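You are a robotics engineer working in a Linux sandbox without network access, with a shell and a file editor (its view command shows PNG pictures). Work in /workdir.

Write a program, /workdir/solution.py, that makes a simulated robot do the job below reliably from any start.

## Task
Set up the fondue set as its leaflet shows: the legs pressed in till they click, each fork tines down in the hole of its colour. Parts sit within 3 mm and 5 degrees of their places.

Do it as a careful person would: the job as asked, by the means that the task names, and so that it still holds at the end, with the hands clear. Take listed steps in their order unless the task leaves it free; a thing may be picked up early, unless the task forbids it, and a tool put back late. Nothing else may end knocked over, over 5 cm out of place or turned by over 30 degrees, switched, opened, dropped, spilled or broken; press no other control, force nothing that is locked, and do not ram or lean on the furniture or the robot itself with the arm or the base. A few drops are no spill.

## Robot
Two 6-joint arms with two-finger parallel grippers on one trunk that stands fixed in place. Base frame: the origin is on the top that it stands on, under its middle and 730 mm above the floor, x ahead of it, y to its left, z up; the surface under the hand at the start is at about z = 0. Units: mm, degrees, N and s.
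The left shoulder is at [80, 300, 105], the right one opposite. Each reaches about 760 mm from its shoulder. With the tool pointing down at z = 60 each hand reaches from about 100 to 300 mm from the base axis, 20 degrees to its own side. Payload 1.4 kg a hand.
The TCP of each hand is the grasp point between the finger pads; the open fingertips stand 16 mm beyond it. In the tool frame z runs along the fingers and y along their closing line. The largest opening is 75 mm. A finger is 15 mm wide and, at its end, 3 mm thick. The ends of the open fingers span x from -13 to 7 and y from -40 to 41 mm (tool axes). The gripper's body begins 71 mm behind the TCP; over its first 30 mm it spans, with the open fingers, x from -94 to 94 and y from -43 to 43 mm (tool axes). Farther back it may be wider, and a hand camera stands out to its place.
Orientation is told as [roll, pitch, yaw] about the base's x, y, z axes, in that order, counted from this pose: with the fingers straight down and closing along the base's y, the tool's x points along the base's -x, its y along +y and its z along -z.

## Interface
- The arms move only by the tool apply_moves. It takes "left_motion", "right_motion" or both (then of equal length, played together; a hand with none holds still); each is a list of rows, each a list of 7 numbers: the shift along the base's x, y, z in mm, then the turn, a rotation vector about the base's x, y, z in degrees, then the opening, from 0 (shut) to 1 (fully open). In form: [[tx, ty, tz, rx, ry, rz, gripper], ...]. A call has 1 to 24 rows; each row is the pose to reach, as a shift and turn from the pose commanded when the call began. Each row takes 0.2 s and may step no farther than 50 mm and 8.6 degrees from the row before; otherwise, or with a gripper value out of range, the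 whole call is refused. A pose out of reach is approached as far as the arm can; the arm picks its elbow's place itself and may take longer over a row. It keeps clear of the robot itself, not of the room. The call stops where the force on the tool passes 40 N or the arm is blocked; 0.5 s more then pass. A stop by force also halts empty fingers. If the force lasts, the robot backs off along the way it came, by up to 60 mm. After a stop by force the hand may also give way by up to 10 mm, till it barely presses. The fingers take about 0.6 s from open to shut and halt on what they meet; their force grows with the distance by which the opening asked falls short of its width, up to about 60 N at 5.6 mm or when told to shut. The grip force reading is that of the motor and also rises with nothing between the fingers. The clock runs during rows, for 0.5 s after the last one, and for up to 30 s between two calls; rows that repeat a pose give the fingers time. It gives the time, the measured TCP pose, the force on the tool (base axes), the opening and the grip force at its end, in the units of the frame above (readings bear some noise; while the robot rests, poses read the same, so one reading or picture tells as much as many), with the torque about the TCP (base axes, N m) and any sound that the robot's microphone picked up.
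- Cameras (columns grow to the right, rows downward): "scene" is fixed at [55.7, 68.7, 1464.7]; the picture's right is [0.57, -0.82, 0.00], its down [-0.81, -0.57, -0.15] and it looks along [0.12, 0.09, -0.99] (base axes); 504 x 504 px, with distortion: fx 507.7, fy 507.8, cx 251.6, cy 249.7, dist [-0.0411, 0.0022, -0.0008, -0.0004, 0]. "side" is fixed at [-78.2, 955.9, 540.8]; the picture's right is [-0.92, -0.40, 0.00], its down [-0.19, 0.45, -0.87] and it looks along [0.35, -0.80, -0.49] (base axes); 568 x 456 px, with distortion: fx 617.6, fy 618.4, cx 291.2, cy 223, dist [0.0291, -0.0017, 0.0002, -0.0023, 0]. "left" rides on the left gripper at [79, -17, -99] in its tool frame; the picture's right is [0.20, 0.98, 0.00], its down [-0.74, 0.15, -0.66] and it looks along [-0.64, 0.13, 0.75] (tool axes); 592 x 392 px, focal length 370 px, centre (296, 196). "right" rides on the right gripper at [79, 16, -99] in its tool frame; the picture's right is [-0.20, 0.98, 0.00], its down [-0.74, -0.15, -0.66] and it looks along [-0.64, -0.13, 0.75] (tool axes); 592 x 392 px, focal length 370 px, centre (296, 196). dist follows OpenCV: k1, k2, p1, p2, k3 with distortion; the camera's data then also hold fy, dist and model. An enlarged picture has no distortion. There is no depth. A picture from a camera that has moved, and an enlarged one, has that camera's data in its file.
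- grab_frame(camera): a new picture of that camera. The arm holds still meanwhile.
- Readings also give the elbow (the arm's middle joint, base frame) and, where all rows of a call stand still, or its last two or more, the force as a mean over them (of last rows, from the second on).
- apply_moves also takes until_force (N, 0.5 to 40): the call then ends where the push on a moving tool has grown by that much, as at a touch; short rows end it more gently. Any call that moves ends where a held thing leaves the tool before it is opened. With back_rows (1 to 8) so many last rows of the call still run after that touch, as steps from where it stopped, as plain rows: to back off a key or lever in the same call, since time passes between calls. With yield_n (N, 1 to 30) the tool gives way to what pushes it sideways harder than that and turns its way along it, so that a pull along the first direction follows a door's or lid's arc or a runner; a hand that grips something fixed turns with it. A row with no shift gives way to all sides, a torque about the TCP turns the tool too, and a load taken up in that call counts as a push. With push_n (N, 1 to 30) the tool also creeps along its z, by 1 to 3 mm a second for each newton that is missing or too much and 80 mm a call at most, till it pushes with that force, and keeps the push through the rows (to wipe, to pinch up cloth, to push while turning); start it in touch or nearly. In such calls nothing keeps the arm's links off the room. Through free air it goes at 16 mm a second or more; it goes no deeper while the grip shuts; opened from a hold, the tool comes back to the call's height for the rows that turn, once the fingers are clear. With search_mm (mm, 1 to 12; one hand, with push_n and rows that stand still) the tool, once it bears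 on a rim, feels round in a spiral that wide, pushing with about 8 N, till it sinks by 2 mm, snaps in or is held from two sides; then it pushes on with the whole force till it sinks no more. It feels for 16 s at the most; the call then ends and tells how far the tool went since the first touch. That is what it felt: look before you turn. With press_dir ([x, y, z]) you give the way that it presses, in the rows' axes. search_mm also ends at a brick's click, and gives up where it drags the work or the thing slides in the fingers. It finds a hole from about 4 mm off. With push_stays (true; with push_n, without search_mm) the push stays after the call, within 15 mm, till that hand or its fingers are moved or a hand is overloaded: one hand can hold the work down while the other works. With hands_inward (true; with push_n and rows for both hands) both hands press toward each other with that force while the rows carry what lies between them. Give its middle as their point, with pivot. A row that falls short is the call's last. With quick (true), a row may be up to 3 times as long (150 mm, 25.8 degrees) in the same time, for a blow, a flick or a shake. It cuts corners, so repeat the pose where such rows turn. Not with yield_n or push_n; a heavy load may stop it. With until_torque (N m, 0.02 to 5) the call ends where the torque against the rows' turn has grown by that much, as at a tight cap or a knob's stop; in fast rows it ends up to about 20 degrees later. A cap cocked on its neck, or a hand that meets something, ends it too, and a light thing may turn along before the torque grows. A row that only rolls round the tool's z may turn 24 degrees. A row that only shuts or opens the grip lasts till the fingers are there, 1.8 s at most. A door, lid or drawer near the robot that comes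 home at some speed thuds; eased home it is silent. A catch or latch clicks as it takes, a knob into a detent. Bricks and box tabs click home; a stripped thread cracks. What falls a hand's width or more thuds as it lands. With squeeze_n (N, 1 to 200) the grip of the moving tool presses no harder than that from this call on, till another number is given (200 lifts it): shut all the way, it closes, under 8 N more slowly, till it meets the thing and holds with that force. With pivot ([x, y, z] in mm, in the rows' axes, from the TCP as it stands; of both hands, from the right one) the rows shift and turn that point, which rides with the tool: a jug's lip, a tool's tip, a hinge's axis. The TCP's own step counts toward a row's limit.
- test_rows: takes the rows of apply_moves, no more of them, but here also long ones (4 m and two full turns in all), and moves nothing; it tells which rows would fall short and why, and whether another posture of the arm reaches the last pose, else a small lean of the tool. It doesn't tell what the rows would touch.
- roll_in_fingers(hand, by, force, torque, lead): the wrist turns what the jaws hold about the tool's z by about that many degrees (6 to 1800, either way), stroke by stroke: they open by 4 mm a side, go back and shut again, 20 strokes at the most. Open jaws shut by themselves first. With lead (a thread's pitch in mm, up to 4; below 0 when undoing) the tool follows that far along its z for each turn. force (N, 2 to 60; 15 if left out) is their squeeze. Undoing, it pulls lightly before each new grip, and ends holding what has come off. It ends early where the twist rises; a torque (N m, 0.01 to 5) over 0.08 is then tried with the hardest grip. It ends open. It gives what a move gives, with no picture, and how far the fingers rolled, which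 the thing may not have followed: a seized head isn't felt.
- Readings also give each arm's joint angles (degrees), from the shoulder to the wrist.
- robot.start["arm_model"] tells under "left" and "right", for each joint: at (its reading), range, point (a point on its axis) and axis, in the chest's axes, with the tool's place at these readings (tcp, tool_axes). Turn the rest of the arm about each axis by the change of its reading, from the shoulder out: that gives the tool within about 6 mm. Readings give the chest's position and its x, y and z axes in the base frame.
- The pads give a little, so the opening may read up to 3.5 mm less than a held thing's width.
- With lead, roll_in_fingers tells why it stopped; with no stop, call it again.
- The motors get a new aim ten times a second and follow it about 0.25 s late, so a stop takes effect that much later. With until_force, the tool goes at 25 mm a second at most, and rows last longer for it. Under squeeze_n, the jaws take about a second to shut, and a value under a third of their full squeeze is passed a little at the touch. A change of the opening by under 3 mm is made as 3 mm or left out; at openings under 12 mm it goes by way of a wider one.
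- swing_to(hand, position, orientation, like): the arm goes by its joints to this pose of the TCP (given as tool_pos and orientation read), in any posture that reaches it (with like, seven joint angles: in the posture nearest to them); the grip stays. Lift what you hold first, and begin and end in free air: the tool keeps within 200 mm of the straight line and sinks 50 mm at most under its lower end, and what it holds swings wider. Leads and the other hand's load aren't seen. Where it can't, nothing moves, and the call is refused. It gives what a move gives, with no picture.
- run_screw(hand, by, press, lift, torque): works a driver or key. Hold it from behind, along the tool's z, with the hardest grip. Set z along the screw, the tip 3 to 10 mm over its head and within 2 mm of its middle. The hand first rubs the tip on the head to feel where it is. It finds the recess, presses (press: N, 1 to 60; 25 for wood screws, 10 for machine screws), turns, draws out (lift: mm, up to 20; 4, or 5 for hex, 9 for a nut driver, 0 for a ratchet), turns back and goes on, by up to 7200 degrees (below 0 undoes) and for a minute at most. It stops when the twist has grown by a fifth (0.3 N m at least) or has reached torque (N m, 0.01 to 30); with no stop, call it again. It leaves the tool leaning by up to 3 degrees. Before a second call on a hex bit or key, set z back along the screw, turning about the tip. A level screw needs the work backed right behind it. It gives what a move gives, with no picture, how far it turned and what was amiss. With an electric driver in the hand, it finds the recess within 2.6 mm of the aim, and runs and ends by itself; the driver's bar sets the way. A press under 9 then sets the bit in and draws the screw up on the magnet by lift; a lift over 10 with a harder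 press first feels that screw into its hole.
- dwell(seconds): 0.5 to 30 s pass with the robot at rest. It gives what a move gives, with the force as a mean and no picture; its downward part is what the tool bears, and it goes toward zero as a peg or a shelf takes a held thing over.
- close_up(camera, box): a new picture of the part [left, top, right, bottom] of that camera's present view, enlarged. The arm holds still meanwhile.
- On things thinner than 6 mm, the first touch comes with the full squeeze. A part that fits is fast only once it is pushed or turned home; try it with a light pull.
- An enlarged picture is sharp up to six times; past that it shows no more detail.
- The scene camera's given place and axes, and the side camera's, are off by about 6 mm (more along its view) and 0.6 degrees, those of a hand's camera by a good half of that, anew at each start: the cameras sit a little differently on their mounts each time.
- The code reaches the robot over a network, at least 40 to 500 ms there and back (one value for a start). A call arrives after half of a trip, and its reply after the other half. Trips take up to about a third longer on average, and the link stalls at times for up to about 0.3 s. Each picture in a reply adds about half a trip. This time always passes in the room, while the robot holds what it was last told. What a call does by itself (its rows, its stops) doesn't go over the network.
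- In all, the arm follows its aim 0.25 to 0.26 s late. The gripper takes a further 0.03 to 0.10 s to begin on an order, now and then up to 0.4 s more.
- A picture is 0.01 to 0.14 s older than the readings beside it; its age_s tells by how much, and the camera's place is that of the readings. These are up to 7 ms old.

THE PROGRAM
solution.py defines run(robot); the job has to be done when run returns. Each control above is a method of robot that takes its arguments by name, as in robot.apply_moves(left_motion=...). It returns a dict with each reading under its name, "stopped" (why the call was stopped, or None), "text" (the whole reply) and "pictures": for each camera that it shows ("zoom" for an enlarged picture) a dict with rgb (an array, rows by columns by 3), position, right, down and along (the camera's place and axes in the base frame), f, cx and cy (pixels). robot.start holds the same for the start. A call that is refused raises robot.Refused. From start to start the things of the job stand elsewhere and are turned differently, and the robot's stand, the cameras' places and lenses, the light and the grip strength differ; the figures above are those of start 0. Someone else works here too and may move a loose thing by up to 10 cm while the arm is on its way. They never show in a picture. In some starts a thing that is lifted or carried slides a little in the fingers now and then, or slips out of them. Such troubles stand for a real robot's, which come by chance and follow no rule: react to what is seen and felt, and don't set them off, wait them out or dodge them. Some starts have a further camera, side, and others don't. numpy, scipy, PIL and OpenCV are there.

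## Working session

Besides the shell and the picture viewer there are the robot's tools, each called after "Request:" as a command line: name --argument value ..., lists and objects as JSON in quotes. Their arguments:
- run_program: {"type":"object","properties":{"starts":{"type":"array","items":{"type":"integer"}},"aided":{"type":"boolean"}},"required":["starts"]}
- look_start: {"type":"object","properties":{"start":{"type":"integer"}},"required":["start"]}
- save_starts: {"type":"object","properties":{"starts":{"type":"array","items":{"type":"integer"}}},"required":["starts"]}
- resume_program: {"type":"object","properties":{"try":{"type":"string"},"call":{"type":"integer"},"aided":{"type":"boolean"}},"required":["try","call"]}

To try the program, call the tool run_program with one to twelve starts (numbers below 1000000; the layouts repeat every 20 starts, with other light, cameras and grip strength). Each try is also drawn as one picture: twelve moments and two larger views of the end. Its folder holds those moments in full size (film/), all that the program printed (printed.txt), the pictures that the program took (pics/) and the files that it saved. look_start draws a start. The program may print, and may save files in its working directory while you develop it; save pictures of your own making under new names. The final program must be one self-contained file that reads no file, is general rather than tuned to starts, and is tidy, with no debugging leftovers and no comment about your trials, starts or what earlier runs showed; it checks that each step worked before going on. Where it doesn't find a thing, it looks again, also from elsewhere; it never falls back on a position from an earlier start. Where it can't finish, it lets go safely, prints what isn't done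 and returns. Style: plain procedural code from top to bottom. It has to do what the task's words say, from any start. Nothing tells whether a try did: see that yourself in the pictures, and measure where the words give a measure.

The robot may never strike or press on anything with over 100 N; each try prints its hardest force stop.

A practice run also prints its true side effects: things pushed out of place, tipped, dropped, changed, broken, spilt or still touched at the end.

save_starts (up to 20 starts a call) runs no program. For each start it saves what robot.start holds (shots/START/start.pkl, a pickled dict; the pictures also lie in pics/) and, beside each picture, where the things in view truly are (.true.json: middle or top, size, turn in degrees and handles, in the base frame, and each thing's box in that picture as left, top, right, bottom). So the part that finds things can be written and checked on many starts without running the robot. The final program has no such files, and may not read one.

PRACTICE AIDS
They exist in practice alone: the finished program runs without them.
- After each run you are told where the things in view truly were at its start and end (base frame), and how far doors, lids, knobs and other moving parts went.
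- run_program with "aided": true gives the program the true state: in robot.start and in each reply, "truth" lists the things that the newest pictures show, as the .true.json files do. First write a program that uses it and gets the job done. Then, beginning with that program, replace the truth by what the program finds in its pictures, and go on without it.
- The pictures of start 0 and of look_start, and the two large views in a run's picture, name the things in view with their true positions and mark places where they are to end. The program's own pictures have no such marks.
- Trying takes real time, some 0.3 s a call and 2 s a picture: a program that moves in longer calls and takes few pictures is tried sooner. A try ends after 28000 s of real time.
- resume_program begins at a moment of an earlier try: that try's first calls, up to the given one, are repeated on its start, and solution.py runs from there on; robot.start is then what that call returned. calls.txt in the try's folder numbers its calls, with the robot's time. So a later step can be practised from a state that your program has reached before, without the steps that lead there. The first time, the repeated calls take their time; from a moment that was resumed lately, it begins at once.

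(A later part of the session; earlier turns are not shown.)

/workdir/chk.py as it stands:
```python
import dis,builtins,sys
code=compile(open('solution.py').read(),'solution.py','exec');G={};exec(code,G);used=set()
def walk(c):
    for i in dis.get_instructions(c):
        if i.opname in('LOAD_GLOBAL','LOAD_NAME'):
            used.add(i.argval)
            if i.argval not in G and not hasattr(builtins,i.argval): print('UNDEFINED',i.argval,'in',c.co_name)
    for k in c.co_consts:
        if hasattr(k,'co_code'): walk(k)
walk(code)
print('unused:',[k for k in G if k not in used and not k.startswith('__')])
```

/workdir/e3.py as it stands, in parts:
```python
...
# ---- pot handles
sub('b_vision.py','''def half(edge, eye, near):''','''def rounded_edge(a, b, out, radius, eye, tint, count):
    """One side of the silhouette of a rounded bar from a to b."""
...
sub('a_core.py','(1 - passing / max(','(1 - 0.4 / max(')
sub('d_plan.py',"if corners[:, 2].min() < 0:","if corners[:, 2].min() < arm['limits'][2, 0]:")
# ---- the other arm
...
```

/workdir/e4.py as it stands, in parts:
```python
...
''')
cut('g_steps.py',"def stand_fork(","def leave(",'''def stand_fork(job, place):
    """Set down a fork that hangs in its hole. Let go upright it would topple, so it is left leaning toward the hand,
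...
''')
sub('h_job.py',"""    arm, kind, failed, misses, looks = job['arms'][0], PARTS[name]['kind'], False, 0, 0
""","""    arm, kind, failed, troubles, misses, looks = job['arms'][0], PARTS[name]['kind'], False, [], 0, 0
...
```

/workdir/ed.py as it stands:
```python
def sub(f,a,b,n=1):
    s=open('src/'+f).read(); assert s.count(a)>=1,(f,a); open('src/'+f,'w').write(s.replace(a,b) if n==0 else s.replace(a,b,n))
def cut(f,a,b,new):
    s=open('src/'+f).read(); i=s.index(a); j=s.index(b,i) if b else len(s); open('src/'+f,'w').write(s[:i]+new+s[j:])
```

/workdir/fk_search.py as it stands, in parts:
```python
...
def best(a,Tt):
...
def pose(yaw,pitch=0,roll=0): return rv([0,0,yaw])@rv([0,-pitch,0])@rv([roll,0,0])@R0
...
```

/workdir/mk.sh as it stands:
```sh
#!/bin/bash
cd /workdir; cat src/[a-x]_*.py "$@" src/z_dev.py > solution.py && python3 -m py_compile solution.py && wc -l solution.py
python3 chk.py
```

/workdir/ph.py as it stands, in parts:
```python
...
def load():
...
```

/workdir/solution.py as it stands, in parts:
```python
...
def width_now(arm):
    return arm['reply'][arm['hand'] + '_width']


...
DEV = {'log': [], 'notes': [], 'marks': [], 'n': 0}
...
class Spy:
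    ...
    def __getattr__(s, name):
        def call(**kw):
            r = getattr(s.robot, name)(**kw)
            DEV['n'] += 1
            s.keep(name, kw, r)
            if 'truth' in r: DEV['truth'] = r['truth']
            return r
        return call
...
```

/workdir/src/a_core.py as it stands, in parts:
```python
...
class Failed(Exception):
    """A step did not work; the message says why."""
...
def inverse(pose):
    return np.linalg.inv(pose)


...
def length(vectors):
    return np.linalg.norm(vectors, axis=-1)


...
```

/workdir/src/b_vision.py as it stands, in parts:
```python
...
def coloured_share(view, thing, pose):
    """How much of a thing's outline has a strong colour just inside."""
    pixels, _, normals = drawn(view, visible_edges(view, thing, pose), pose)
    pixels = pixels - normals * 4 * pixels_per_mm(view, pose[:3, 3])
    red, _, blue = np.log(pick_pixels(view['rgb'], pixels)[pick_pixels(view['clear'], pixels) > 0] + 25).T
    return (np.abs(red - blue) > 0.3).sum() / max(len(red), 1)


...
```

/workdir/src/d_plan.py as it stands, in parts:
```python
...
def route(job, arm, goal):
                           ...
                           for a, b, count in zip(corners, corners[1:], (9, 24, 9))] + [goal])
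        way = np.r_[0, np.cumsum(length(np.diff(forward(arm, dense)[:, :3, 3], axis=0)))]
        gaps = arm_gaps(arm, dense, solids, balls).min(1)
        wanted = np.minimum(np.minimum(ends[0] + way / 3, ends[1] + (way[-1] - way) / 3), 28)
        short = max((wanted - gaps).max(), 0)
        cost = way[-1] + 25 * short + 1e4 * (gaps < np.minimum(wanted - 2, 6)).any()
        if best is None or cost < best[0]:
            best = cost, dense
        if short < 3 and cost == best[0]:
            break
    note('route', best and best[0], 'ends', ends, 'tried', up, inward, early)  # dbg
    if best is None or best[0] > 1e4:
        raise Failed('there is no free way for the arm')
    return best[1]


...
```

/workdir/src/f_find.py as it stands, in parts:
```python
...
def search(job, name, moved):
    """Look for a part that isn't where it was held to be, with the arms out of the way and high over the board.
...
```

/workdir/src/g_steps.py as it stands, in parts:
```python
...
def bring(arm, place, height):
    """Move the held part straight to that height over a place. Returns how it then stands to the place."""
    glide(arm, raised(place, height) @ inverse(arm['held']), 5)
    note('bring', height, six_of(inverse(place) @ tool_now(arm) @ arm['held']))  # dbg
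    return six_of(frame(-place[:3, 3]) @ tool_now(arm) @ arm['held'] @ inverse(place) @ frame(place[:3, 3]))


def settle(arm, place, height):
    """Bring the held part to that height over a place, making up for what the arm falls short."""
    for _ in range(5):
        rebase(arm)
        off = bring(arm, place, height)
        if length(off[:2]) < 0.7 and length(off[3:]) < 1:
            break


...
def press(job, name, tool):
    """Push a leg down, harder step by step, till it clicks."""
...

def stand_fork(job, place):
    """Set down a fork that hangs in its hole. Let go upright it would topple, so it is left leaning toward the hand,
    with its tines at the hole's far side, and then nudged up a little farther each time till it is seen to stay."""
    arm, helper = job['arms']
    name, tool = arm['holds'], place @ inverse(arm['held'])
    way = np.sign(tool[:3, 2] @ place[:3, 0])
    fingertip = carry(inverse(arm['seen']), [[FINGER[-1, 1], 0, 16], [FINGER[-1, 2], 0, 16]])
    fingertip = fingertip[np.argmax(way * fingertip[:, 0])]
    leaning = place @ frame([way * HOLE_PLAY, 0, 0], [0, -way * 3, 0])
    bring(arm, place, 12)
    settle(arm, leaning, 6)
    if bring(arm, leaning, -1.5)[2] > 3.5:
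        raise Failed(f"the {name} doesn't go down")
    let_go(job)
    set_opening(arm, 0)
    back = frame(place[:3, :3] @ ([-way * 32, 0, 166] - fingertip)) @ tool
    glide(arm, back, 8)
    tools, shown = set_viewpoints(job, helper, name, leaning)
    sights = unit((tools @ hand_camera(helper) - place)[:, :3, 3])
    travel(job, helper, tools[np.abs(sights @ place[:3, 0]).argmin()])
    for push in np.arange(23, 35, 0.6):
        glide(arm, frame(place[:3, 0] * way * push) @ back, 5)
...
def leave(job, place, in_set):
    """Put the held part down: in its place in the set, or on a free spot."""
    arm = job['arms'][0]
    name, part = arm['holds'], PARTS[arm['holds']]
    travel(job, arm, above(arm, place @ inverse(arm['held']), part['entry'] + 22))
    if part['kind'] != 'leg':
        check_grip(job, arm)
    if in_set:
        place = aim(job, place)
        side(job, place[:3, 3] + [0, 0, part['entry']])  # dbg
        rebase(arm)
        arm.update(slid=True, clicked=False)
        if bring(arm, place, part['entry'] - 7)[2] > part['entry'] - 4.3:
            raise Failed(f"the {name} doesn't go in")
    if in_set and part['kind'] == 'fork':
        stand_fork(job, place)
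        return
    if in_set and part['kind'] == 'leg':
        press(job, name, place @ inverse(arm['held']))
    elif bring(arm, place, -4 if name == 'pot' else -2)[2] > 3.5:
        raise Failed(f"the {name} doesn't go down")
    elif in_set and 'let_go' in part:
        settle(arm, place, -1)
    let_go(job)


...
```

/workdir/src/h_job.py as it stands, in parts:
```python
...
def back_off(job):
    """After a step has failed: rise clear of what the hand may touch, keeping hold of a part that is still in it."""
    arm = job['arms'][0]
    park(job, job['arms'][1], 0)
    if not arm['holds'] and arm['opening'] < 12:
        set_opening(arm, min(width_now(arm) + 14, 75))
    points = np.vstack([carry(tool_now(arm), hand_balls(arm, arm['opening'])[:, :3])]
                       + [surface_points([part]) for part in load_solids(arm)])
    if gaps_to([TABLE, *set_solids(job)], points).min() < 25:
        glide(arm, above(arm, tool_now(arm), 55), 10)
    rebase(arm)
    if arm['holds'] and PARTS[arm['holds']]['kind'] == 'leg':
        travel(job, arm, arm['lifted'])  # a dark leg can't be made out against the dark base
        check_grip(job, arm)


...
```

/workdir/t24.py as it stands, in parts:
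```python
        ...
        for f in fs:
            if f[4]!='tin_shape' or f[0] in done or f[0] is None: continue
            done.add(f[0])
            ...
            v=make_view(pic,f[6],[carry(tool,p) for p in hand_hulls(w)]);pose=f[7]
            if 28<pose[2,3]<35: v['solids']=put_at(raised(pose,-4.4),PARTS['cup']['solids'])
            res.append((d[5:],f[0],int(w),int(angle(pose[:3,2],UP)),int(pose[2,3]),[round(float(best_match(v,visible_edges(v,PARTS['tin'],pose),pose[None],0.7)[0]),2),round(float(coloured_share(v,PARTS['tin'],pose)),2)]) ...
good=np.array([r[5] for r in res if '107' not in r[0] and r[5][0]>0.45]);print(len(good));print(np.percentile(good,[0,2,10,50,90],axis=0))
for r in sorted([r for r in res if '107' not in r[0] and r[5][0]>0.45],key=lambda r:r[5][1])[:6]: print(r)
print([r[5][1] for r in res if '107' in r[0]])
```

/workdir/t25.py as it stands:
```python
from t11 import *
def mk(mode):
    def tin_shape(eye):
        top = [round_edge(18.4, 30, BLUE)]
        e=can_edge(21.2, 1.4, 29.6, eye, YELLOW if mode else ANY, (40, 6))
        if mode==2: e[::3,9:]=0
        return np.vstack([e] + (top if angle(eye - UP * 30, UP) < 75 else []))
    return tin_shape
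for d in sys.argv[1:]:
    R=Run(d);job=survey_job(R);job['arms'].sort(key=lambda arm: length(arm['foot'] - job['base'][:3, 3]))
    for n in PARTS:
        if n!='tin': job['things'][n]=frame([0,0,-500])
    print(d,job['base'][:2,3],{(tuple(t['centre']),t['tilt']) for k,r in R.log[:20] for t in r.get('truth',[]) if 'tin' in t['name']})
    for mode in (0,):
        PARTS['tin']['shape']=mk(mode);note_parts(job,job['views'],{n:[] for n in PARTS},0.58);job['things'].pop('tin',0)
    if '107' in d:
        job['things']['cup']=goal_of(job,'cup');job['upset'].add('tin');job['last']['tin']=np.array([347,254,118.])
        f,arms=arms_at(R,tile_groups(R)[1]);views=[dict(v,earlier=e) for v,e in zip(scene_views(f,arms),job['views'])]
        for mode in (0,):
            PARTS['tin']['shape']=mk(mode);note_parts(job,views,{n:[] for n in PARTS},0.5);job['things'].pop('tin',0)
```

```bash
cd /workdir && python3 - <<'E'
from ed import *
sub('b_vision.py','(np.abs(red - blue) > 0.3)','(np.abs(red - blue - 0.04) > 0.17)')
s=open('t24.py').read()
s=s.replace("f[4]!='tin_shape'","f[4]!=sys.argv[1]+'_shape'").replace("if 28<pose[2,3]<35:","if 28<pose[2,3]<35 and sys.argv[1]=='tin':").replace("PARTS['tin'],pose","PARTS[sys.argv[1]],pose").replace("[0,2,10,50,90]","[0,2,10,50,90,98,100]")
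s=s.replace("for r in sorted([r for r in res if '107' not in r[0] and r[5][0]>0.45],key=lambda r:r[5][1])[:6]: print(r)\n","")
open('t24.py','w').write(s)
E
timeout 200 python3 t24.py tin; timeout 200 python3 t24.py cup | head -8;timeout 170 python3 t25.py 20_85 19_76 | cut -c1-130
```

```text
180
[[0.46 0.82]
 [0.68 0.89]
 [0.75 0.97]
 [0.83 0.99]
 [0.88 1.  ]
 [0.89 1.  ]
 [0.93 1.  ]]
[0.99, 0.99, 0.99, 0.99, 1.0, 0.0, 0.0, 0.0, 0.0, 0.0, 0.0, 0.0, 0.0, 0.0, 0.0, 0.0, 0.0, 0.0, 0.0, 0.0, 0.0, 0.0, 0.0, 0.0, 0.0, 0.0, 0.0, 0.0, 1.0, 1.0, 1.0, 0.85, 0.76, 1.0, 0.0, 0.0, 0.9, 0.5, 0.0, 0.31, 1.0, 0.0, 0.95, 0.58, 1.0, 1.0, 1.0, 0.74, 0.67, 1.0, 0.0, 0.0, 0.0, 0.0]
194
[[0.47 0.  ]
 [0.51 0.  ]
 [0.59 0.  ]
 [0.71 0.01]
 [0.82 0.21]
 [0.84 0.45]
 [0.85 0.58]]
20_85 [380.57 312.1 ] {((220.0, 295.0, 25.0), 0)}
leads tin 0.58 0.73[221. 292.  30.]0 0.25[215.  54.  30.]0 0.23[215.  88.  30.]0
19_76 [428.86 325.14] {((275.0, 251.0, 25.0), 0)}
leads tin 0.58 0.61[274. 261.  30.]0 0.23[262. 101.  30.]0 0.22[261.  67.  30.]0
```

```bash
cd /workdir && python3 - <<'E'
from ed import *
sub('d_plan.py',"if short < 3 and cost == best[0]:","if short < 3 and cost == best[0] < 1e4:")
sub('g_steps.py',"""        if length(off[:2]) < 0.7 and length(off[3:]) < 1:
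            break""","""        if length(off[:2]) < 0.7 and length(off[3:]) < 1 or off[2] > height + 5:
            break""")
sub('g_steps.py',"""    bring(arm, place, 12)
    settle(arm, leaning, 6)
    if bring(arm, leaning, -1.5)[2] > 3.5:
        raise Failed(f"the {name} doesn't go down")
""","""    lower(arm, place, 32, 38)
    lower(arm, place, 12, 18)
    settle(arm, leaning, 6)
    lower(arm, leaning, -1.5, 3.5)
""")
sub('g_steps.py',"""        if bring(arm, place, part['entry'] - 7)[2] > part['entry'] - 4.3:
            raise Failed(f"the {name} doesn't go in")
""","""        lower(arm, place, part['entry'] - 7, part['entry'] - 4.3)
""")
sub('g_steps.py',"""        stand_fork(job, place)
        return
    if in_set and part['kind'] == 'leg':
        press(job, name, place @ inverse(arm['held']))
    elif bring(arm, place, -4 if name == 'pot' else -2)[2] > 3.5:
        raise Failed(f"the {name} doesn't go down")
    elif in_set and 'let_go' in part:
        settle(arm, place, -1)
""","""        stand_fork(job, place)
        return
    if in_set and part['kind'] == 'leg':
        press(job, name, place @ inverse(arm['held']))
    else:
        lower(arm, place, -4 if name == 'pot' else -2, 3.5)
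    if in_set and 'let_go' in part:
        settle(arm, place, -1)
""")
sub('g_steps.py','''def settle(arm''','''def lower(arm, place, height, most):
    """Lower the held part toward that height over a place; it has to get down to `most`."""
    if bring(arm, place, height)[2] > most:
        raise Failed(f"the {arm['holds']} doesn't go down")


def settle(arm''')
sub('h_job.py',"points).min() < 25:","points).min() < 40:")
E
cat > sp.py <<'E'
import glob,pickle,re,numpy as np
tot=0
for d in sorted(glob.glob('runs/0*_start*')):
    try: L=open(d+'/notes.txt').read().split('\n')
    except Exception: continue
    for i,l in enumerate(L):
        if 'held thing left' in l:
            n=int(l[1:l.index(']')]);log=pickle.load(open(d+'/log.pkl','rb'))
            nm=L[i+1].split()[2:4];key=nm[1] if nm[1]=='fork' else nm[0]
            before={tuple(t['centre']) for k,r in log[:n] for t in r.get('truth',[])}
            aft=[(t['centre'],t['tilt']) for k,r in log[n:n+16] for t in r.get('truth',[]) if key in t['name'].split()[-1] and tuple(t['centre']) not in before]
            print(d[5:],n,nm,re.sub(' +',' ',l.split('lag')[0].split('play')[1]),re.search('row \d+',l).group(),aft[-1:])
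E
python3 sp.py 2>&1 | cut -c1-170; ls -d runs/* | wc -l
```

```text
/workdir/sp.py:12: SyntaxWarning: invalid escape sequence '\d'
  print(d[5:],n,nm,re.sub(' +',' ',l.split('lag')[0].split('play')[1]),re.search('row \d+',l).group(),aft[-1:])
008_start0 131 ['(most', 'recent']  left 14 183.20 at [262.42 112.39 141.27]  row 7 []
012_start5 110 ['lid', 'the']  left 11 177.70 at [308.18 252.23 162.95]  row 7 [([265.0, 230.0, 25.0], 0)]
018_start63 219 ['ring', 'the']  left 14 428.10 at [370.16 243.03 172.6 ]  row 9 [([372.0, 88.0, 26.0], 169)]
019_start73 209 ['ring', 'the']  left 7 380.10 at [477.9 45.17 63.08]  row 5 [([479.0, -5.0, 16.0], 0)]
019_start79 229 ['ring', 'the']  left 16 401.20 at [520.28 -50.04 78.12]  row 1 [([497.0, -87.0, 16.0], 0)]
020_start81 118 ['lid', 'the']  right 7 354.90 at [ 159.91 -350.5 78.18]  row 7 [([164.0, -349.0, 15.0], 0)]
021_start107 93 ['tin', 'the']  left 8 228.20 at [347.7 254.04 118.09]  row 5 [([321.0, 215.0, 32.0], 90)]
76
```

```bash
cd /workdir && cat > drop_hook.txt <<'E'

# ---- practice only: let a held part go in mid-air, to exercise the recovery
SETS = [('cup', 'leg 2', 'red fork'), ('tin', 'ring', 'blue fork'), ('lid', 'leg 1', 'pot'), ('leg 3', 'yellow fork', 'tin')]
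def _moves(s, **kw):
    call = Spy.__getattr__(s, 'apply_moves')
    if 'drops' not in DEV:
        rnd = np.random.default_rng(int(abs(s.start['pictures']['scene']['position'][0]) * 10) + SEED)
        DEV['drops'] = {n: int(rnd.integers(3, 26)) for n in SETS[rnd.integers(len(SETS))]}
        print(DEV['drops'])
    arm = DEV['job']['arms'][0] if 'job' in DEV else None
    if arm and arm['holds'] in DEV['drops'] and arm['opening'] == 0 and arm['hand'] + '_motion' in kw:
        key = arm['hand'] + '_motion'; rows = kw[key]
        DEV['drops'][arm['holds']] -= len(rows)
        if DEV['drops'][arm['holds']] < 0:
            r = max(min(len(rows) + DEV['drops'].pop(arm['holds']), 20) - 1, 0)
            rows = [list(x) for x in rows[:r + 2]]
            for x in rows[r:]: x[6] = min(1, (width_now(arm) + 18) / 75)
            call(**{key: rows + [rows[-1]] * 2})
            return dict(call(**{key: [[0, 0, 0, 0, 0, 0, 0]] * 3}), stopped='practice drop')
    return call(**kw)
Spy.apply_moves = _moves
E
./mk.sh; (cat drop_hook.txt; echo "SEED = 0") >> solution.py; python3 chk.py
```

```text
1665 solution.py
unused: []
unused: []
```

Request:
run_program --starts '[104,107,108,109,110,111,112,113]' --aided true

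```text
start 104: the program ran to its end; ended at 1480 s after 530 calls; force stops 0; side effects: none; picture: runs/022_start104/film.png
truly, at the start (base frame, mm): burner cup middle [213.0, 187.0, 24.0], turned 11.0 degrees; fuel tin middle [92.0, 120.0, 15.0], turned -127.0 degrees; burner lid middle [244.0, 304.0, 25.0], turned 79.0 degrees; pot ring middle [425.0, 45.0, 16.0], turned -90.0 degrees; fondue pot middle [306.0, 531.0, 41.0], turned 58.0 degrees; fondue fork middle [261.0, 31.0, 27.0], turned -90.0 degrees; fondue fork middle [261.0, 115.0, 27.0], turned -90.0 degrees; fondue fork middle [261.0, -11.0, 27.0], turned -90.0 degrees; fondue fork middle [261.0, 73.0, 27.0], turned -90.0 degrees; stand leg middle [185.0, 580.0, 60.0], turned -90.0 degrees; stand leg middle [185.0, 530.0, 60.0], turned -90.0 degrees; stand leg middle [185.0, 480.0, 60.0], turned -90.0 degrees; fondue base middle [384.0, 290.0, 45.0], turned -90.0 degrees; grey work board middle [320.0, 290.0, 16.0], turned -90.0 degrees; teal t-shirt middle [338.0, -161.0, 32.0], its own corners (two of the hem, then the upper outer ends) [[259.0, -165.0, 1.0], [331.0, -157.0, 1.0], [387.0, -259.0, 1.0], [283.0, -84.0, 1.0]], the middle of its top edge [422.0, -183.0, 5.0], 20% lying open; fondue set leaflet middle [595.0, 290.0, 133.0], turned -90.0 degrees
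truly, at the end (base frame, mm): burner cup middle [379.0, 315.0, 42.0], turned 44.0 degrees; fuel tin middle [381.0, 315.0, 47.0], turned -50.0 degrees; burner lid middle [378.0, 315.0, 64.0], turned 71.0 degrees; pot ring middle [425.0, 45.0, 16.0], turned -90.0 degrees; fondue pot middle [306.0, 531.0, 41.0], turned 58.0 degrees; fondue fork middle [261.0, 31.0, 27.0], turned -90.0 degrees; fondue fork middle [261.0, 115.0, 27.0], turned -90.0 degrees; fondue fork middle [261.0, -11.0, 27.0], turned -90.0 degrees; fondue fork middle [261.0, 73.0, 27.0], turned -90.0 degrees; stand leg middle [185.0, 580.0, 60.0], turned -90.0 degrees; stand leg middle [185.0, 530.0, 60.0], turned -90.0 degrees; stand leg middle [185.0, 480.0, 60.0], turned -90.0 degrees; grey work board middle [320.0, 290.0, 16.0], turned -90.0 degrees; fondue base middle [384.0, 290.0, 45.0], turned -90.0 degrees; teal t-shirt middle [338.0, -161.0, 32.0], its own corners (two of the hem, then the upper outer ends) [[259.0, -165.0, 1.0], [331.0, -157.0, 1.0], [387.0, -259.0, 1.0], [283.0, -84.0, 1.0]], the middle of its top edge [422.0, -183.0, 5.0], 20% lying open; fondue set leaflet middle [595.0, 290.0, 133.0], turned -90.0 degrees
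{'lid': 23, 'leg 1': 23, 'pot': 14}
ok cup 76 194.0; ok tin 108 241.9; lid: the lid slipped out of the fingers
Stopped: the lid couldn't be set in its place. Not done: lid, leg 1, leg 2, leg 3, ring, pot, red fork, yellow fork, green fork, blue fork.

start 107: the program ran to its end; ended at 1602 s after 519 calls; force stops 0; side effects: none; picture: runs/022_start107/film.png
truly, at the start (base frame, mm): burner cup middle [152.0, 44.0, 14.0], turned -6.0 degrees; fuel tin middle [278.0, 268.0, 25.0], turned -120.0 degrees; burner lid middle [287.0, 164.0, 25.0], turned 60.0 degrees; pot ring middle [475.0, -55.0, 16.0], turned -90.0 degrees; fondue pot middle [416.0, 447.0, 41.0], turned -157.0 degrees; fondue fork middle [311.0, -69.0, 27.0], turned -90.0 degrees; fondue fork middle [311.0, 15.0, 27.0], turned -90.0 degrees; fondue fork middle [311.0, -111.0, 27.0], turned -90.0 degrees; fondue fork middle [311.0, -27.0, 27.0], turned -90.0 degrees; stand leg middle [235.0, 480.0, 60.0], turned -90.0 degrees; stand leg middle [235.0, 430.0, 60.0], turned -90.0 degrees; stand leg middle [235.0, 380.0, 60.0], turned -90.0 degrees; teal t-shirt middle [388.0, -261.0, 32.0], its own corners (two of the hem, then the upper outer ends) [[309.0, -265.0, 1.0], [381.0, -257.0, 1.0], [437.0, -359.0, 1.0], [333.0, -184.0, 1.0]], the middle of its top edge [472.0, -283.0, 5.0], 20% lying open; red napkin middle [365.0, 698.0, 17.0], its own corners [[344.0, 802.0, 1.0], [272.0, 685.0, 5.0], [356.0, 554.0, 26.0], [467.0, 754.0, 1.0]], 35% lying open; lid middle [665.0, -230.0, 167.0], turned -90.0 degrees; glass storage jar middle [665.0, -230.0, 82.0], turned -90.0 degrees
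truly, at the end (base frame, mm): burner cup middle [431.0, 216.0, 42.0], turned 44.0 degrees; fuel tin middle [431.0, 217.0, 47.0], turned -129.0 degrees; burner lid middle [431.0, 217.0, 64.0], turned 74.0 degrees; pot ring middle [475.0, -55.0, 16.0], turned -90.0 degrees; fondue pot middle [416.0, 447.0, 41.0], turned -157.0 degrees; fondue fork middle [311.0, -69.0, 27.0], turned -90.0 degrees; fondue fork middle [311.0, 15.0, 27.0], turned -90.0 degrees; fondue fork middle [311.0, -111.0, 27.0], turned -90.0 degrees; fondue fork middle [311.0, -27.0, 27.0], turned -90.0 degrees; stand leg middle [235.0, 480.0, 60.0], turned -90.0 degrees; stand leg middle [235.0, 430.0, 60.0], turned -90.0 degrees; stand leg middle [235.0, 380.0, 60.0], turned -90.0 degrees; teal t-shirt middle [388.0, -261.0, 32.0], its own corners (two of the hem, then the upper outer ends) [[309.0, -265.0, 1.0], [381.0, -257.0, 1.0], [437.0, -359.0, 1.0], [333.0, -184.0, 1.0]], the middle of its top edge [472.0, -283.0, 5.0], 20% lying open; grey work board middle [370.0, 190.0, 16.0], turned -90.0 degrees; fondue base middle [434.0, 190.0, 45.0], turned -90.0 degrees; lid middle [665.0, -230.0, 167.0], turned -90.0 degrees
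{'lid': 18, 'leg 1': 23, 'pot': 19}
ok cup 81 212.6; ok tin 110 264.9; lid: the lid slipped out of the fingers
Stopped: the lid couldn't be set in its place. Not done: lid, leg 1, leg 2, leg 3, ring, pot, red fork, yellow fork, green fork, blue fork.

start 108: the program ran to its end; ended at 1021 s after 373 calls; force stops 0; side effects: none; picture: runs/022_start108/film.png
truly, at the start (base frame, mm): burner cup middle [170.0, 76.0, 14.0], turned -19.0 degrees; fuel tin middle [164.0, 156.0, 15.0], turned -108.0 degrees; burner lid middle [280.0, 160.0, 25.0], turned -155.0 degrees; pot ring middle [475.0, -5.0, 16.0], turned -90.0 degrees; fondue pot middle [395.0, 501.0, 41.0], turned 151.0 degrees; fondue fork middle [311.0, -19.0, 27.0], turned -90.0 degrees; fondue fork middle [311.0, 65.0, 27.0], turned -90.0 degrees; fondue fork middle [311.0, -61.0, 27.0], turned -90.0 degrees; fondue fork middle [311.0, 23.0, 27.0], turned -90.0 degrees; stand leg middle [235.0, 530.0, 60.0], turned -90.0 degrees; stand leg middle [235.0, 480.0, 60.0], turned -90.0 degrees; stand leg middle [235.0, 430.0, 60.0], turned -90.0 degrees; fondue base middle [434.0, 240.0, 45.0], turned -90.0 degrees; grey work board middle [370.0, 240.0, 16.0], turned -90.0 degrees; teal t-shirt middle [388.0, -211.0, 32.0], its own corners (two of the hem, then the upper outer ends) [[309.0, -215.0, 1.0], [381.0, -207.0, 1.0], [437.0, -309.0, 1.0], [333.0, -134.0, 1.0]], the middle of its top edge [472.0, -233.0, 5.0], 20% lying open; fondue set leaflet middle [645.0, 240.0, 133.0], turned -90.0 degrees
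truly, at the end (base frame, mm): burner cup middle [430.0, 265.0, 42.0], turned 39.0 degrees; fuel tin middle [430.0, 265.0, 47.0], turned -57.0 degrees; burner lid middle [430.0, 265.0, 64.0], turned -130.0 degrees; pot ring middle [475.0, -5.0, 16.0], turned -90.0 degrees; fondue pot middle [395.0, 501.0, 41.0], turned 151.0 degrees; fondue fork middle [311.0, -19.0, 27.0], turned -90.0 degrees; fondue fork middle [311.0, 65.0, 27.0], turned -90.0 degrees; fondue fork middle [311.0, -61.0, 27.0], turned -90.0 degrees; fondue fork middle [311.0, 23.0, 27.0], turned -90.0 degrees; stand leg middle [235.0, 530.0, 60.0], turned -90.0 degrees; stand leg middle [235.0, 480.0, 60.0], turned -90.0 degrees; stand leg middle [556.0, 281.0, 49.0], turned -139.0 degrees; grey work board middle [370.0, 240.0, 16.0], turned -90.0 degrees; teal t-shirt middle [388.0, -211.0, 32.0], its own corners (two of the hem, then the upper outer ends) [[309.0, -215.0, 1.0], [381.0, -207.0, 1.0], [437.0, -309.0, 1.0], [333.0, -134.0, 1.0]], the middle of its top edge [472.0, -233.0, 5.0], 20% lying open; fondue base middle [434.0, 240.0, 45.0], turned -90.0 degrees; fondue set leaflet middle [645.0, 240.0, 133.0], turned -90.0 degrees
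{'lid': 6, 'leg 1': 22, 'pot': 3}
ok cup 69 172.5; ok tin 98 222.3; lid: the lid slipped out of the fingers
ok lid 155 333.7; leg 1: the leg 1 slipped out of the fingers
Stopped: the leg 1 couldn't be set in its place. Not done: leg 1, leg 2, leg 3, ring, pot, red fork, yellow fork, green fork, blue fork.

start 109: the program ran to its end; ended at 1662 s after 500 calls; force stops 0; side effects: none; picture: runs/022_start109/film.png
truly, at the start (base frame, mm): burner cup middle [211.0, 375.0, 24.0], turned -49.0 degrees; fuel tin middle [220.0, 295.0, 25.0], turned -90.0 degrees; burner lid middle [194.0, 174.0, 25.0], turned -22.0 degrees; pot ring middle [425.0, 45.0, 16.0], turned -90.0 degrees; fondue pot middle [365.0, 515.0, 41.0], turned 0.0 degrees; fondue fork middle [261.0, 31.0, 27.0], turned -90.0 degrees; fondue fork middle [261.0, 115.0, 27.0], turned -90.0 degrees; fondue fork middle [261.0, -11.0, 27.0], turned -90.0 degrees; fondue fork middle [261.0, 73.0, 27.0], turned -90.0 degrees; stand leg middle [185.0, 580.0, 60.0], turned -90.0 degrees; stand leg middle [185.0, 530.0, 60.0], turned -90.0 degrees; stand leg middle [185.0, 480.0, 60.0], turned -90.0 degrees; fondue base middle [384.0, 290.0, 45.0], turned -90.0 degrees; grey work board middle [320.0, 290.0, 16.0], turned -90.0 degrees; teal t-shirt middle [338.0, -161.0, 32.0], its own corners (two of the hem, then the upper outer ends) [[259.0, -165.0, 1.0], [331.0, -157.0, 1.0], [387.0, -259.0, 1.0], [283.0, -84.0, 1.0]], the middle of its top edge [422.0, -183.0, 5.0], 20% lying open; fondue set leaflet middle [595.0, 290.0, 133.0], turned -90.0 degrees
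truly, at the end (base frame, mm): burner cup middle [379.0, 315.0, 42.0], turned -81.0 degrees; fuel tin middle [380.0, 316.0, 47.0], turned -104.0 degrees; burner lid middle [380.0, 316.0, 64.0], turned 21.0 degrees; pot ring middle [425.0, 45.0, 16.0], turned -90.0 degrees; fondue pot middle [365.0, 515.0, 41.0], turned 0.0 degrees; fondue fork middle [261.0, 31.0, 27.0], turned -90.0 degrees; fondue fork middle [261.0, 115.0, 27.0], turned -90.0 degrees; fondue fork middle [261.0, -11.0, 27.0], turned -90.0 degrees; fondue fork middle [261.0, 73.0, 27.0], turned -90.0 degrees; stand leg middle [185.0, 580.0, 60.0], turned -90.0 degrees; stand leg middle [185.0, 530.0, 60.0], turned -90.0 degrees; stand leg middle [185.0, 480.0, 60.0], turned -90.0 degrees; grey work board middle [320.0, 290.0, 16.0], turned -90.0 degrees; fondue base middle [384.0, 290.0, 45.0], turned -90.0 degrees; teal t-shirt middle [338.0, -161.0, 32.0], its own corners (two of the hem, then the upper outer ends) [[259.0, -165.0, 1.0], [331.0, -157.0, 1.0], [387.0, -259.0, 1.0], [283.0, -84.0, 1.0]], the middle of its top edge [422.0, -183.0, 5.0], 20% lying open; fondue set leaflet middle [595.0, 290.0, 133.0], turned -90.0 degrees
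{'lid': 24, 'leg 1': 18, 'pot': 10}
ok cup 76 228.0; ok tin 104 282.5; lid: the lid slipped out of the fingers
Stopped: the lid couldn't be set in its place. Not done: lid, leg 1, leg 2, leg 3, ring, pot, red fork, yellow fork, green fork, blue fork.

start 110: the program ran to its end; ended at 4102 s after 1275 calls; force stops 0; side effects: fondue leg0 on the floor; picture: runs/022_start110/film.png
truly, at the start (base frame, mm): burner cup middle [125.0, 181.0, 14.0], turned 30.0 degrees; fuel tin middle [233.0, 321.0, 25.0], turned -175.0 degrees; burner lid middle [216.0, 187.0, 25.0], turned -23.0 degrees; pot ring middle [425.0, 45.0, 16.0], turned -90.0 degrees; fondue pot middle [395.0, 545.0, 41.0], turned 167.0 degrees; fondue fork middle [261.0, 31.0, 27.0], turned -90.0 degrees; fondue fork middle [261.0, 115.0, 27.0], turned -90.0 degrees; fondue fork middle [261.0, -11.0, 27.0], turned -90.0 degrees; fondue fork middle [261.0, 73.0, 27.0], turned -90.0 degrees; stand leg middle [185.0, 580.0, 60.0], turned -90.0 degrees; stand leg middle [185.0, 530.0, 60.0], turned -90.0 degrees; stand leg middle [185.0, 480.0, 60.0], turned -90.0 degrees; fondue base middle [384.0, 290.0, 45.0], turned -90.0 degrees; grey work board middle [320.0, 290.0, 16.0], turned -90.0 degrees; teal t-shirt middle [338.0, -161.0, 32.0], its own corners (two of the hem, then the upper outer ends) [[259.0, -165.0, 1.0], [331.0, -157.0, 1.0], [387.0, -259.0, 1.0], [283.0, -84.0, 1.0]], the middle of its top edge [422.0, -183.0, 5.0], 20% lying open; fondue set leaflet middle [598.0, 275.0, 133.0], turned -90.0 degrees
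truly, at the end (base frame, mm): burner cup middle [380.0, 315.0, 42.0], turned 118.0 degrees; fuel tin middle [380.0, 315.0, 47.0], turned 177.0 degrees; burner lid middle [381.0, 316.0, 64.0], turned 15.0 degrees; pot ring middle [425.0, 45.0, 16.0], turned -90.0 degrees; fondue pot middle [288.0, 493.0, 41.0], turned 113.0 degrees; fondue fork middle [261.0, 31.0, 27.0], turned -90.0 degrees; fondue fork middle [261.0, 115.0, 27.0], turned -90.0 degrees; fondue fork middle [261.0, -11.0, 27.0], turned -90.0 degrees; fondue fork middle [261.0, 73.0, 27.0], turned -90.0 degrees; stand leg middle [-133.0, 262.0, -722.0], turned 32.0 degrees; stand leg middle [438.0, 315.0, 76.0], turned -148.0 degrees; stand leg middle [185.0, 480.0, 60.0], turned -90.0 degrees; grey work board middle [320.0, 290.0, 16.0], turned -90.0 degrees; fondue base middle [384.0, 290.0, 45.0], turned -90.0 degrees; teal t-shirt middle [338.0, -161.0, 32.0], its own corners (two of the hem, then the upper outer ends) [[259.0, -165.0, 1.0], [331.0, -157.0, 1.0], [387.0, -259.0, 1.0], [283.0, -84.0, 1.0]], the middle of its top edge [422.0, -183.0, 5.0], 20% lying open; fondue set leaflet middle [598.0, 275.0, 133.0], turned -90.0 degrees
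{'cup': 12, 'leg 2': 10, 'red fork': 14}
cup: the cup slipped out of the fingers
ok cup 109 304.0; ok tin 137 356.9; ok lid 164 411.6; ok leg 1 189 458.7; leg 2: the leg 2 slipped out of the fingers
leg 2: there is no way to bring the leg 2 to its place
leg 2: there is no way to bring the leg 2 to its place
leg 2: there is no way to bring the leg 2 to its place
leg 2: there is no way to bring the leg 2 to its place
leg 2: there is no way to bring the leg 2 to its place
leg 2: there is no way to bring the leg 2 to its place
leg 2: there is no way to bring the leg 2 to its place
leg 2: there is no way to bring the leg 2 to its place
leg 2: there is no way to bring the leg 2 to its place
leg 2: there is no way to bring the leg 2 to its place
leg 2: there is no way to bring the leg 2 to its place
leg 2: there is no way to bring the leg 2 to its place
leg 2: there is no way to bring the leg 2 to its place
leg 2: there is no way to bring the leg 2 to its place
leg 2: there is no way to bring the leg 2 to its place
Stopped: the leg 2 couldn't be set in its place. Not done: leg 2, leg 3, ring, pot, red fork, yellow fork, green fork, blue fork.

start 111: the program ran to its end; ended at 1342 s after 397 calls; force stops 14, the hardest at 55 N; side effects: fondue burner is still touched; fondue lid is still touched; picture: runs/022_start111/film.png
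truly, at the start (base frame, mm): burner cup middle [296.0, -36.0, 24.0], turned -169.0 degrees; fuel tin middle [157.0, -262.0, 15.0], turned -141.0 degrees; burner lid middle [300.0, -129.0, 25.0], turned 101.0 degrees; pot ring middle [514.0, -444.0, 16.0], turned 85.0 degrees; fondue pot middle [346.0, 127.0, 41.0], turned -9.0 degrees; fondue fork middle [311.0, -419.0, 27.0], turned -90.0 degrees; fondue fork middle [311.0, -335.0, 27.0], turned -90.0 degrees; fondue fork middle [311.0, -461.0, 27.0], turned -90.0 degrees; fondue fork middle [311.0, -377.0, 27.0], turned -90.0 degrees; stand leg middle [235.0, 130.0, 60.0], turned -90.0 degrees; stand leg middle [235.0, 80.0, 60.0], turned -90.0 degrees; stand leg middle [235.0, 30.0, 60.0], turned -90.0 degrees; red napkin middle [365.0, 348.0, 17.0], its own corners [[344.0, 452.0, 1.0], [272.0, 335.0, 5.0], [356.0, 204.0, 26.0], [467.0, 404.0, 1.0]], 35% lying open; fondue base middle [434.0, -160.0, 45.0], turned -90.0 degrees; grey work board middle [370.0, -160.0, 16.0], turned -90.0 degrees; lid middle [665.0, 260.0, 167.0], turned -90.0 degrees
truly, at the end (base frame, mm): burner cup middle [277.0, -231.0, 54.0], turned 152.0 degrees; fuel tin middle [157.0, -262.0, 15.0], turned -141.0 degrees; burner lid middle [270.0, -213.0, 25.0], turned 98.0 degrees; pot ring middle [514.0, -444.0, 16.0], turned 85.0 degrees; fondue pot middle [346.0, 127.0, 41.0], turned -9.0 degrees; fondue fork middle [311.0, -419.0, 27.0], turned -90.0 degrees; fondue fork middle [311.0, -335.0, 27.0], turned -90.0 degrees; fondue fork middle [311.0, -461.0, 27.0], turned -90.0 degrees; fondue fork middle [311.0, -377.0, 27.0], turned -90.0 degrees; stand leg middle [235.0, 130.0, 60.0], turned -90.0 degrees; stand leg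 middle [235.0, 80.0, 60.0], turned -90.0 degrees; stand leg middle [235.0, 30.0, 60.0], turned -90.0 degrees; grey work board middle [370.0, -160.0, 16.0], turned -90.0 degrees; fondue base middle [434.0, -160.0, 45.0], turned -90.0 degrees; red napkin middle [365.0, 348.0, 17.0], its own corners [[344.0, 452.0, 1.0], [272.0, 335.0, 5.0], [356.0, 204.0, 26.0], [467.0, 404.0, 1.0]], 35% lying open; fondue set leaflet middle [645.0, -160.0, 133.0], turned -90.0 degrees
{'cup': 11, 'leg 2': 9, 'red fork': 23}
cup: the cup slipped out of the fingers
cup: the cup is no longer where it was
cup: the arm was stopped on its way
cup: the arm was stopped on its way
cup: the arm was stopped on its way
cup: the arm was stopped on its way
cup: the arm was stopped on its way
cup: the arm was stopped on its way
cup: the arm was stopped on its way
cup: the arm was stopped on its way
cup: the cup doesn't go down
cup: the arm was stopped on its way
cup: the arm was stopped on its way
cup: the arm was stopped on its way
cup: the arm was stopped on its way
cup: the arm was stopped on its way
Stopped: the cup couldn't be set in its place. Not done: cup, tin, lid, leg 1, leg 2, leg 3, ring, pot, red fork, yellow fork, green fork, blue fork.
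The hands couldn't be drawn clear: the arm was stopped on its way.

start 112: the program ran to its end; ended at 76 s after 23 calls; force stops 1, the hardest at 40 N; side effects: none; picture: runs/022_start112/film.png
truly, at the start (base frame, mm): burner cup middle [236.0, 355.0, 24.0], turned -147.0 degrees; fuel tin middle [101.0, 129.0, 15.0], turned 45.0 degrees; burner lid middle [244.0, 262.0, 25.0], turned 0.0 degrees; pot ring middle [425.0, 45.0, 16.0], turned -90.0 degrees; fondue pot middle [354.0, 544.0, 41.0], turned -167.0 degrees; fondue fork middle [261.0, 31.0, 27.0], turned -90.0 degrees; fondue fork middle [261.0, 115.0, 27.0], turned -90.0 degrees; fondue fork middle [261.0, -11.0, 27.0], turned -90.0 degrees; fondue fork middle [261.0, 73.0, 27.0], turned -90.0 degrees; stand leg middle [185.0, 580.0, 60.0], turned -90.0 degrees; stand leg middle [185.0, 530.0, 60.0], turned -90.0 degrees; stand leg middle [185.0, 480.0, 60.0], turned -90.0 degrees; fondue base middle [384.0, 290.0, 45.0], turned -90.0 degrees; grey work board middle [320.0, 290.0, 16.0], turned -90.0 degrees; teal t-shirt middle [338.0, -161.0, 32.0], its own corners (two of the hem, then the upper outer ends) [[259.0, -165.0, 1.0], [331.0, -157.0, 1.0], [387.0, -259.0, 1.0], [283.0, -84.0, 1.0]], the middle of its top edge [422.0, -183.0, 5.0], 20% lying open; fondue set leaflet middle [595.0, 290.0, 133.0], turned -90.0 degrees
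truly, at the end (base frame, mm): burner cup middle [236.0, 355.0, 24.0], turned -147.0 degrees; fuel tin middle [101.0, 129.0, 15.0], turned 45.0 degrees; burner lid middle [244.0, 262.0, 25.0], turned 0.0 degrees; pot ring middle [425.0, 45.0, 16.0], turned -90.0 degrees; fondue pot middle [354.0, 544.0, 41.0], turned -167.0 degrees; fondue fork middle [261.0, 31.0, 27.0], turned -90.0 degrees; fondue fork middle [261.0, 115.0, 27.0], turned -90.0 degrees; fondue fork middle [261.0, -11.0, 27.0], turned -90.0 degrees; fondue fork middle [261.0, 73.0, 27.0], turned -90.0 degrees; stand leg middle [185.0, 580.0, 60.0], turned -90.0 degrees; fondue base middle [384.0, 290.0, 45.0], turned -90.0 degrees; grey work board middle [320.0, 290.0, 16.0], turned -90.0 degrees; fondue set leaflet middle [595.0, 290.0, 133.0], turned -90.0 degrees; teal t-shirt middle [338.0, -161.0, 32.0], its own corners (two of the hem, then the upper outer ends) [[259.0, -165.0, 1.0], [331.0, -157.0, 1.0], [387.0, -259.0, 1.0], [283.0, -84.0, 1.0]], the middle of its top edge [422.0, -183.0, 5.0], 20% lying open; glass storage jar middle [615.0, -130.0, 82.0], turned -90.0 degrees; lid middle [615.0, -130.0, 167.0], turned -90.0 degrees
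{'lid': 20, 'leg 1': 21, 'pot': 19}
Stopped: the arm was stopped on its way. Not done: cup, tin, lid, leg 1, leg 2, leg 3, ring, pot, red fork, yellow fork, green fork, blue fork.

start 113: the program ran to its end; ended at 1076 s after 516 calls; force stops 0; side effects: none; picture: runs/022_start113/film.png
truly, at the start (base frame, mm): burner cup middle [283.0, 273.0, 24.0], turned 85.0 degrees; fuel tin middle [159.0, 128.0, 15.0], turned -11.0 degrees; burner lid middle [258.0, 163.0, 25.0], turned 61.0 degrees; pot ring middle [475.0, -5.0, 16.0], turned -90.0 degrees; fondue pot middle [395.0, 503.0, 41.0], turned 75.0 degrees; fondue fork middle [311.0, -19.0, 27.0], turned -90.0 degrees; fondue fork middle [311.0, 65.0, 27.0], turned -90.0 degrees; fondue fork middle [311.0, -61.0, 27.0], turned -90.0 degrees; fondue fork middle [311.0, 23.0, 27.0], turned -90.0 degrees; stand leg middle [235.0, 530.0, 60.0], turned -90.0 degrees; stand leg middle [235.0, 480.0, 60.0], turned -90.0 degrees; stand leg middle [235.0, 430.0, 60.0], turned -90.0 degrees; teal t-shirt middle [388.0, -211.0, 32.0], its own corners (two of the hem, then the upper outer ends) [[309.0, -215.0, 1.0], [381.0, -207.0, 1.0], [437.0, -309.0, 1.0], [333.0, -134.0, 1.0]], the middle of its top edge [472.0, -233.0, 5.0], 20% lying open; fondue base middle [434.0, 240.0, 45.0], turned -90.0 degrees; grey work board middle [370.0, 240.0, 16.0], turned -90.0 degrees; fondue set leaflet middle [645.0, 240.0, 133.0], turned -90.0 degrees
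truly, at the end (base frame, mm): burner cup middle [430.0, 264.0, 42.0], turned 82.0 degrees; fuel tin middle [431.0, 263.0, 47.0], turned 40.0 degrees; burner lid middle [431.0, 264.0, 64.0], turned 87.0 degrees; pot ring middle [475.0, -5.0, 16.0], turned -90.0 degrees; fondue pot middle [395.0, 503.0, 41.0], turned 75.0 degrees; fondue fork middle [311.0, -19.0, 27.0], turned -90.0 degrees; fondue fork middle [311.0, 65.0, 27.0], turned -90.0 degrees; fondue fork middle [311.0, -61.0, 27.0], turned -90.0 degrees; fondue fork middle [311.0, 23.0, 27.0], turned -90.0 degrees; stand leg middle [488.0, 265.0, 76.0], turned -143.0 degrees; stand leg middle [274.0, 338.0, 18.0], turned 51.0 degrees; teal t-shirt middle [388.0, -211.0, 32.0], its own corners (two of the hem, then the upper outer ends) [[309.0, -215.0, 1.0], [381.0, -207.0, 1.0], [437.0, -309.0, 1.0], [333.0, -134.0, 1.0]], the middle of its top edge [472.0, -233.0, 5.0], 20% lying open; grey work board middle [370.0, 240.0, 16.0], turned -90.0 degrees; fondue base middle [434.0, 240.0, 45.0], turned -90.0 degrees; fondue set leaflet middle [645.0, 240.0, 133.0], turned -90.0 degrees; lid middle [665.0, -330.0, 167.0], turned -90.0 degrees
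{'leg 3': 17, 'yellow fork': 6, 'tin': 3}
ok cup 71 172.4; tin: the tin slipped out of the fingers
ok tin 127 277.7; ok lid 156 322.4; ok leg 1 181 361.9; ok leg 2 205 401.2; leg 3: the leg 3 slipped out of the fingers
leg 3: the leg 3 doesn't go down
leg 3: the leg 3 doesn't click
leg 3: the leg 3 doesn't go down
leg 3: the leg 3 slipped out of the fingers
leg 3: the leg 3 doesn't go down
leg 3: the leg 3 doesn't go down
leg 3: the leg 3 doesn't go down
leg 3: the leg 3 doesn't click
leg 3: the leg 3 doesn't click
leg 3: the leg 3 doesn't go down
leg 3: the leg 3 doesn't click
leg 3: the leg 3 doesn't go down
Stopped: the leg 3 couldn't be set in its place. Not done: leg 3, ring, pot, red fork, yellow fork, green fork, blue fork.
```

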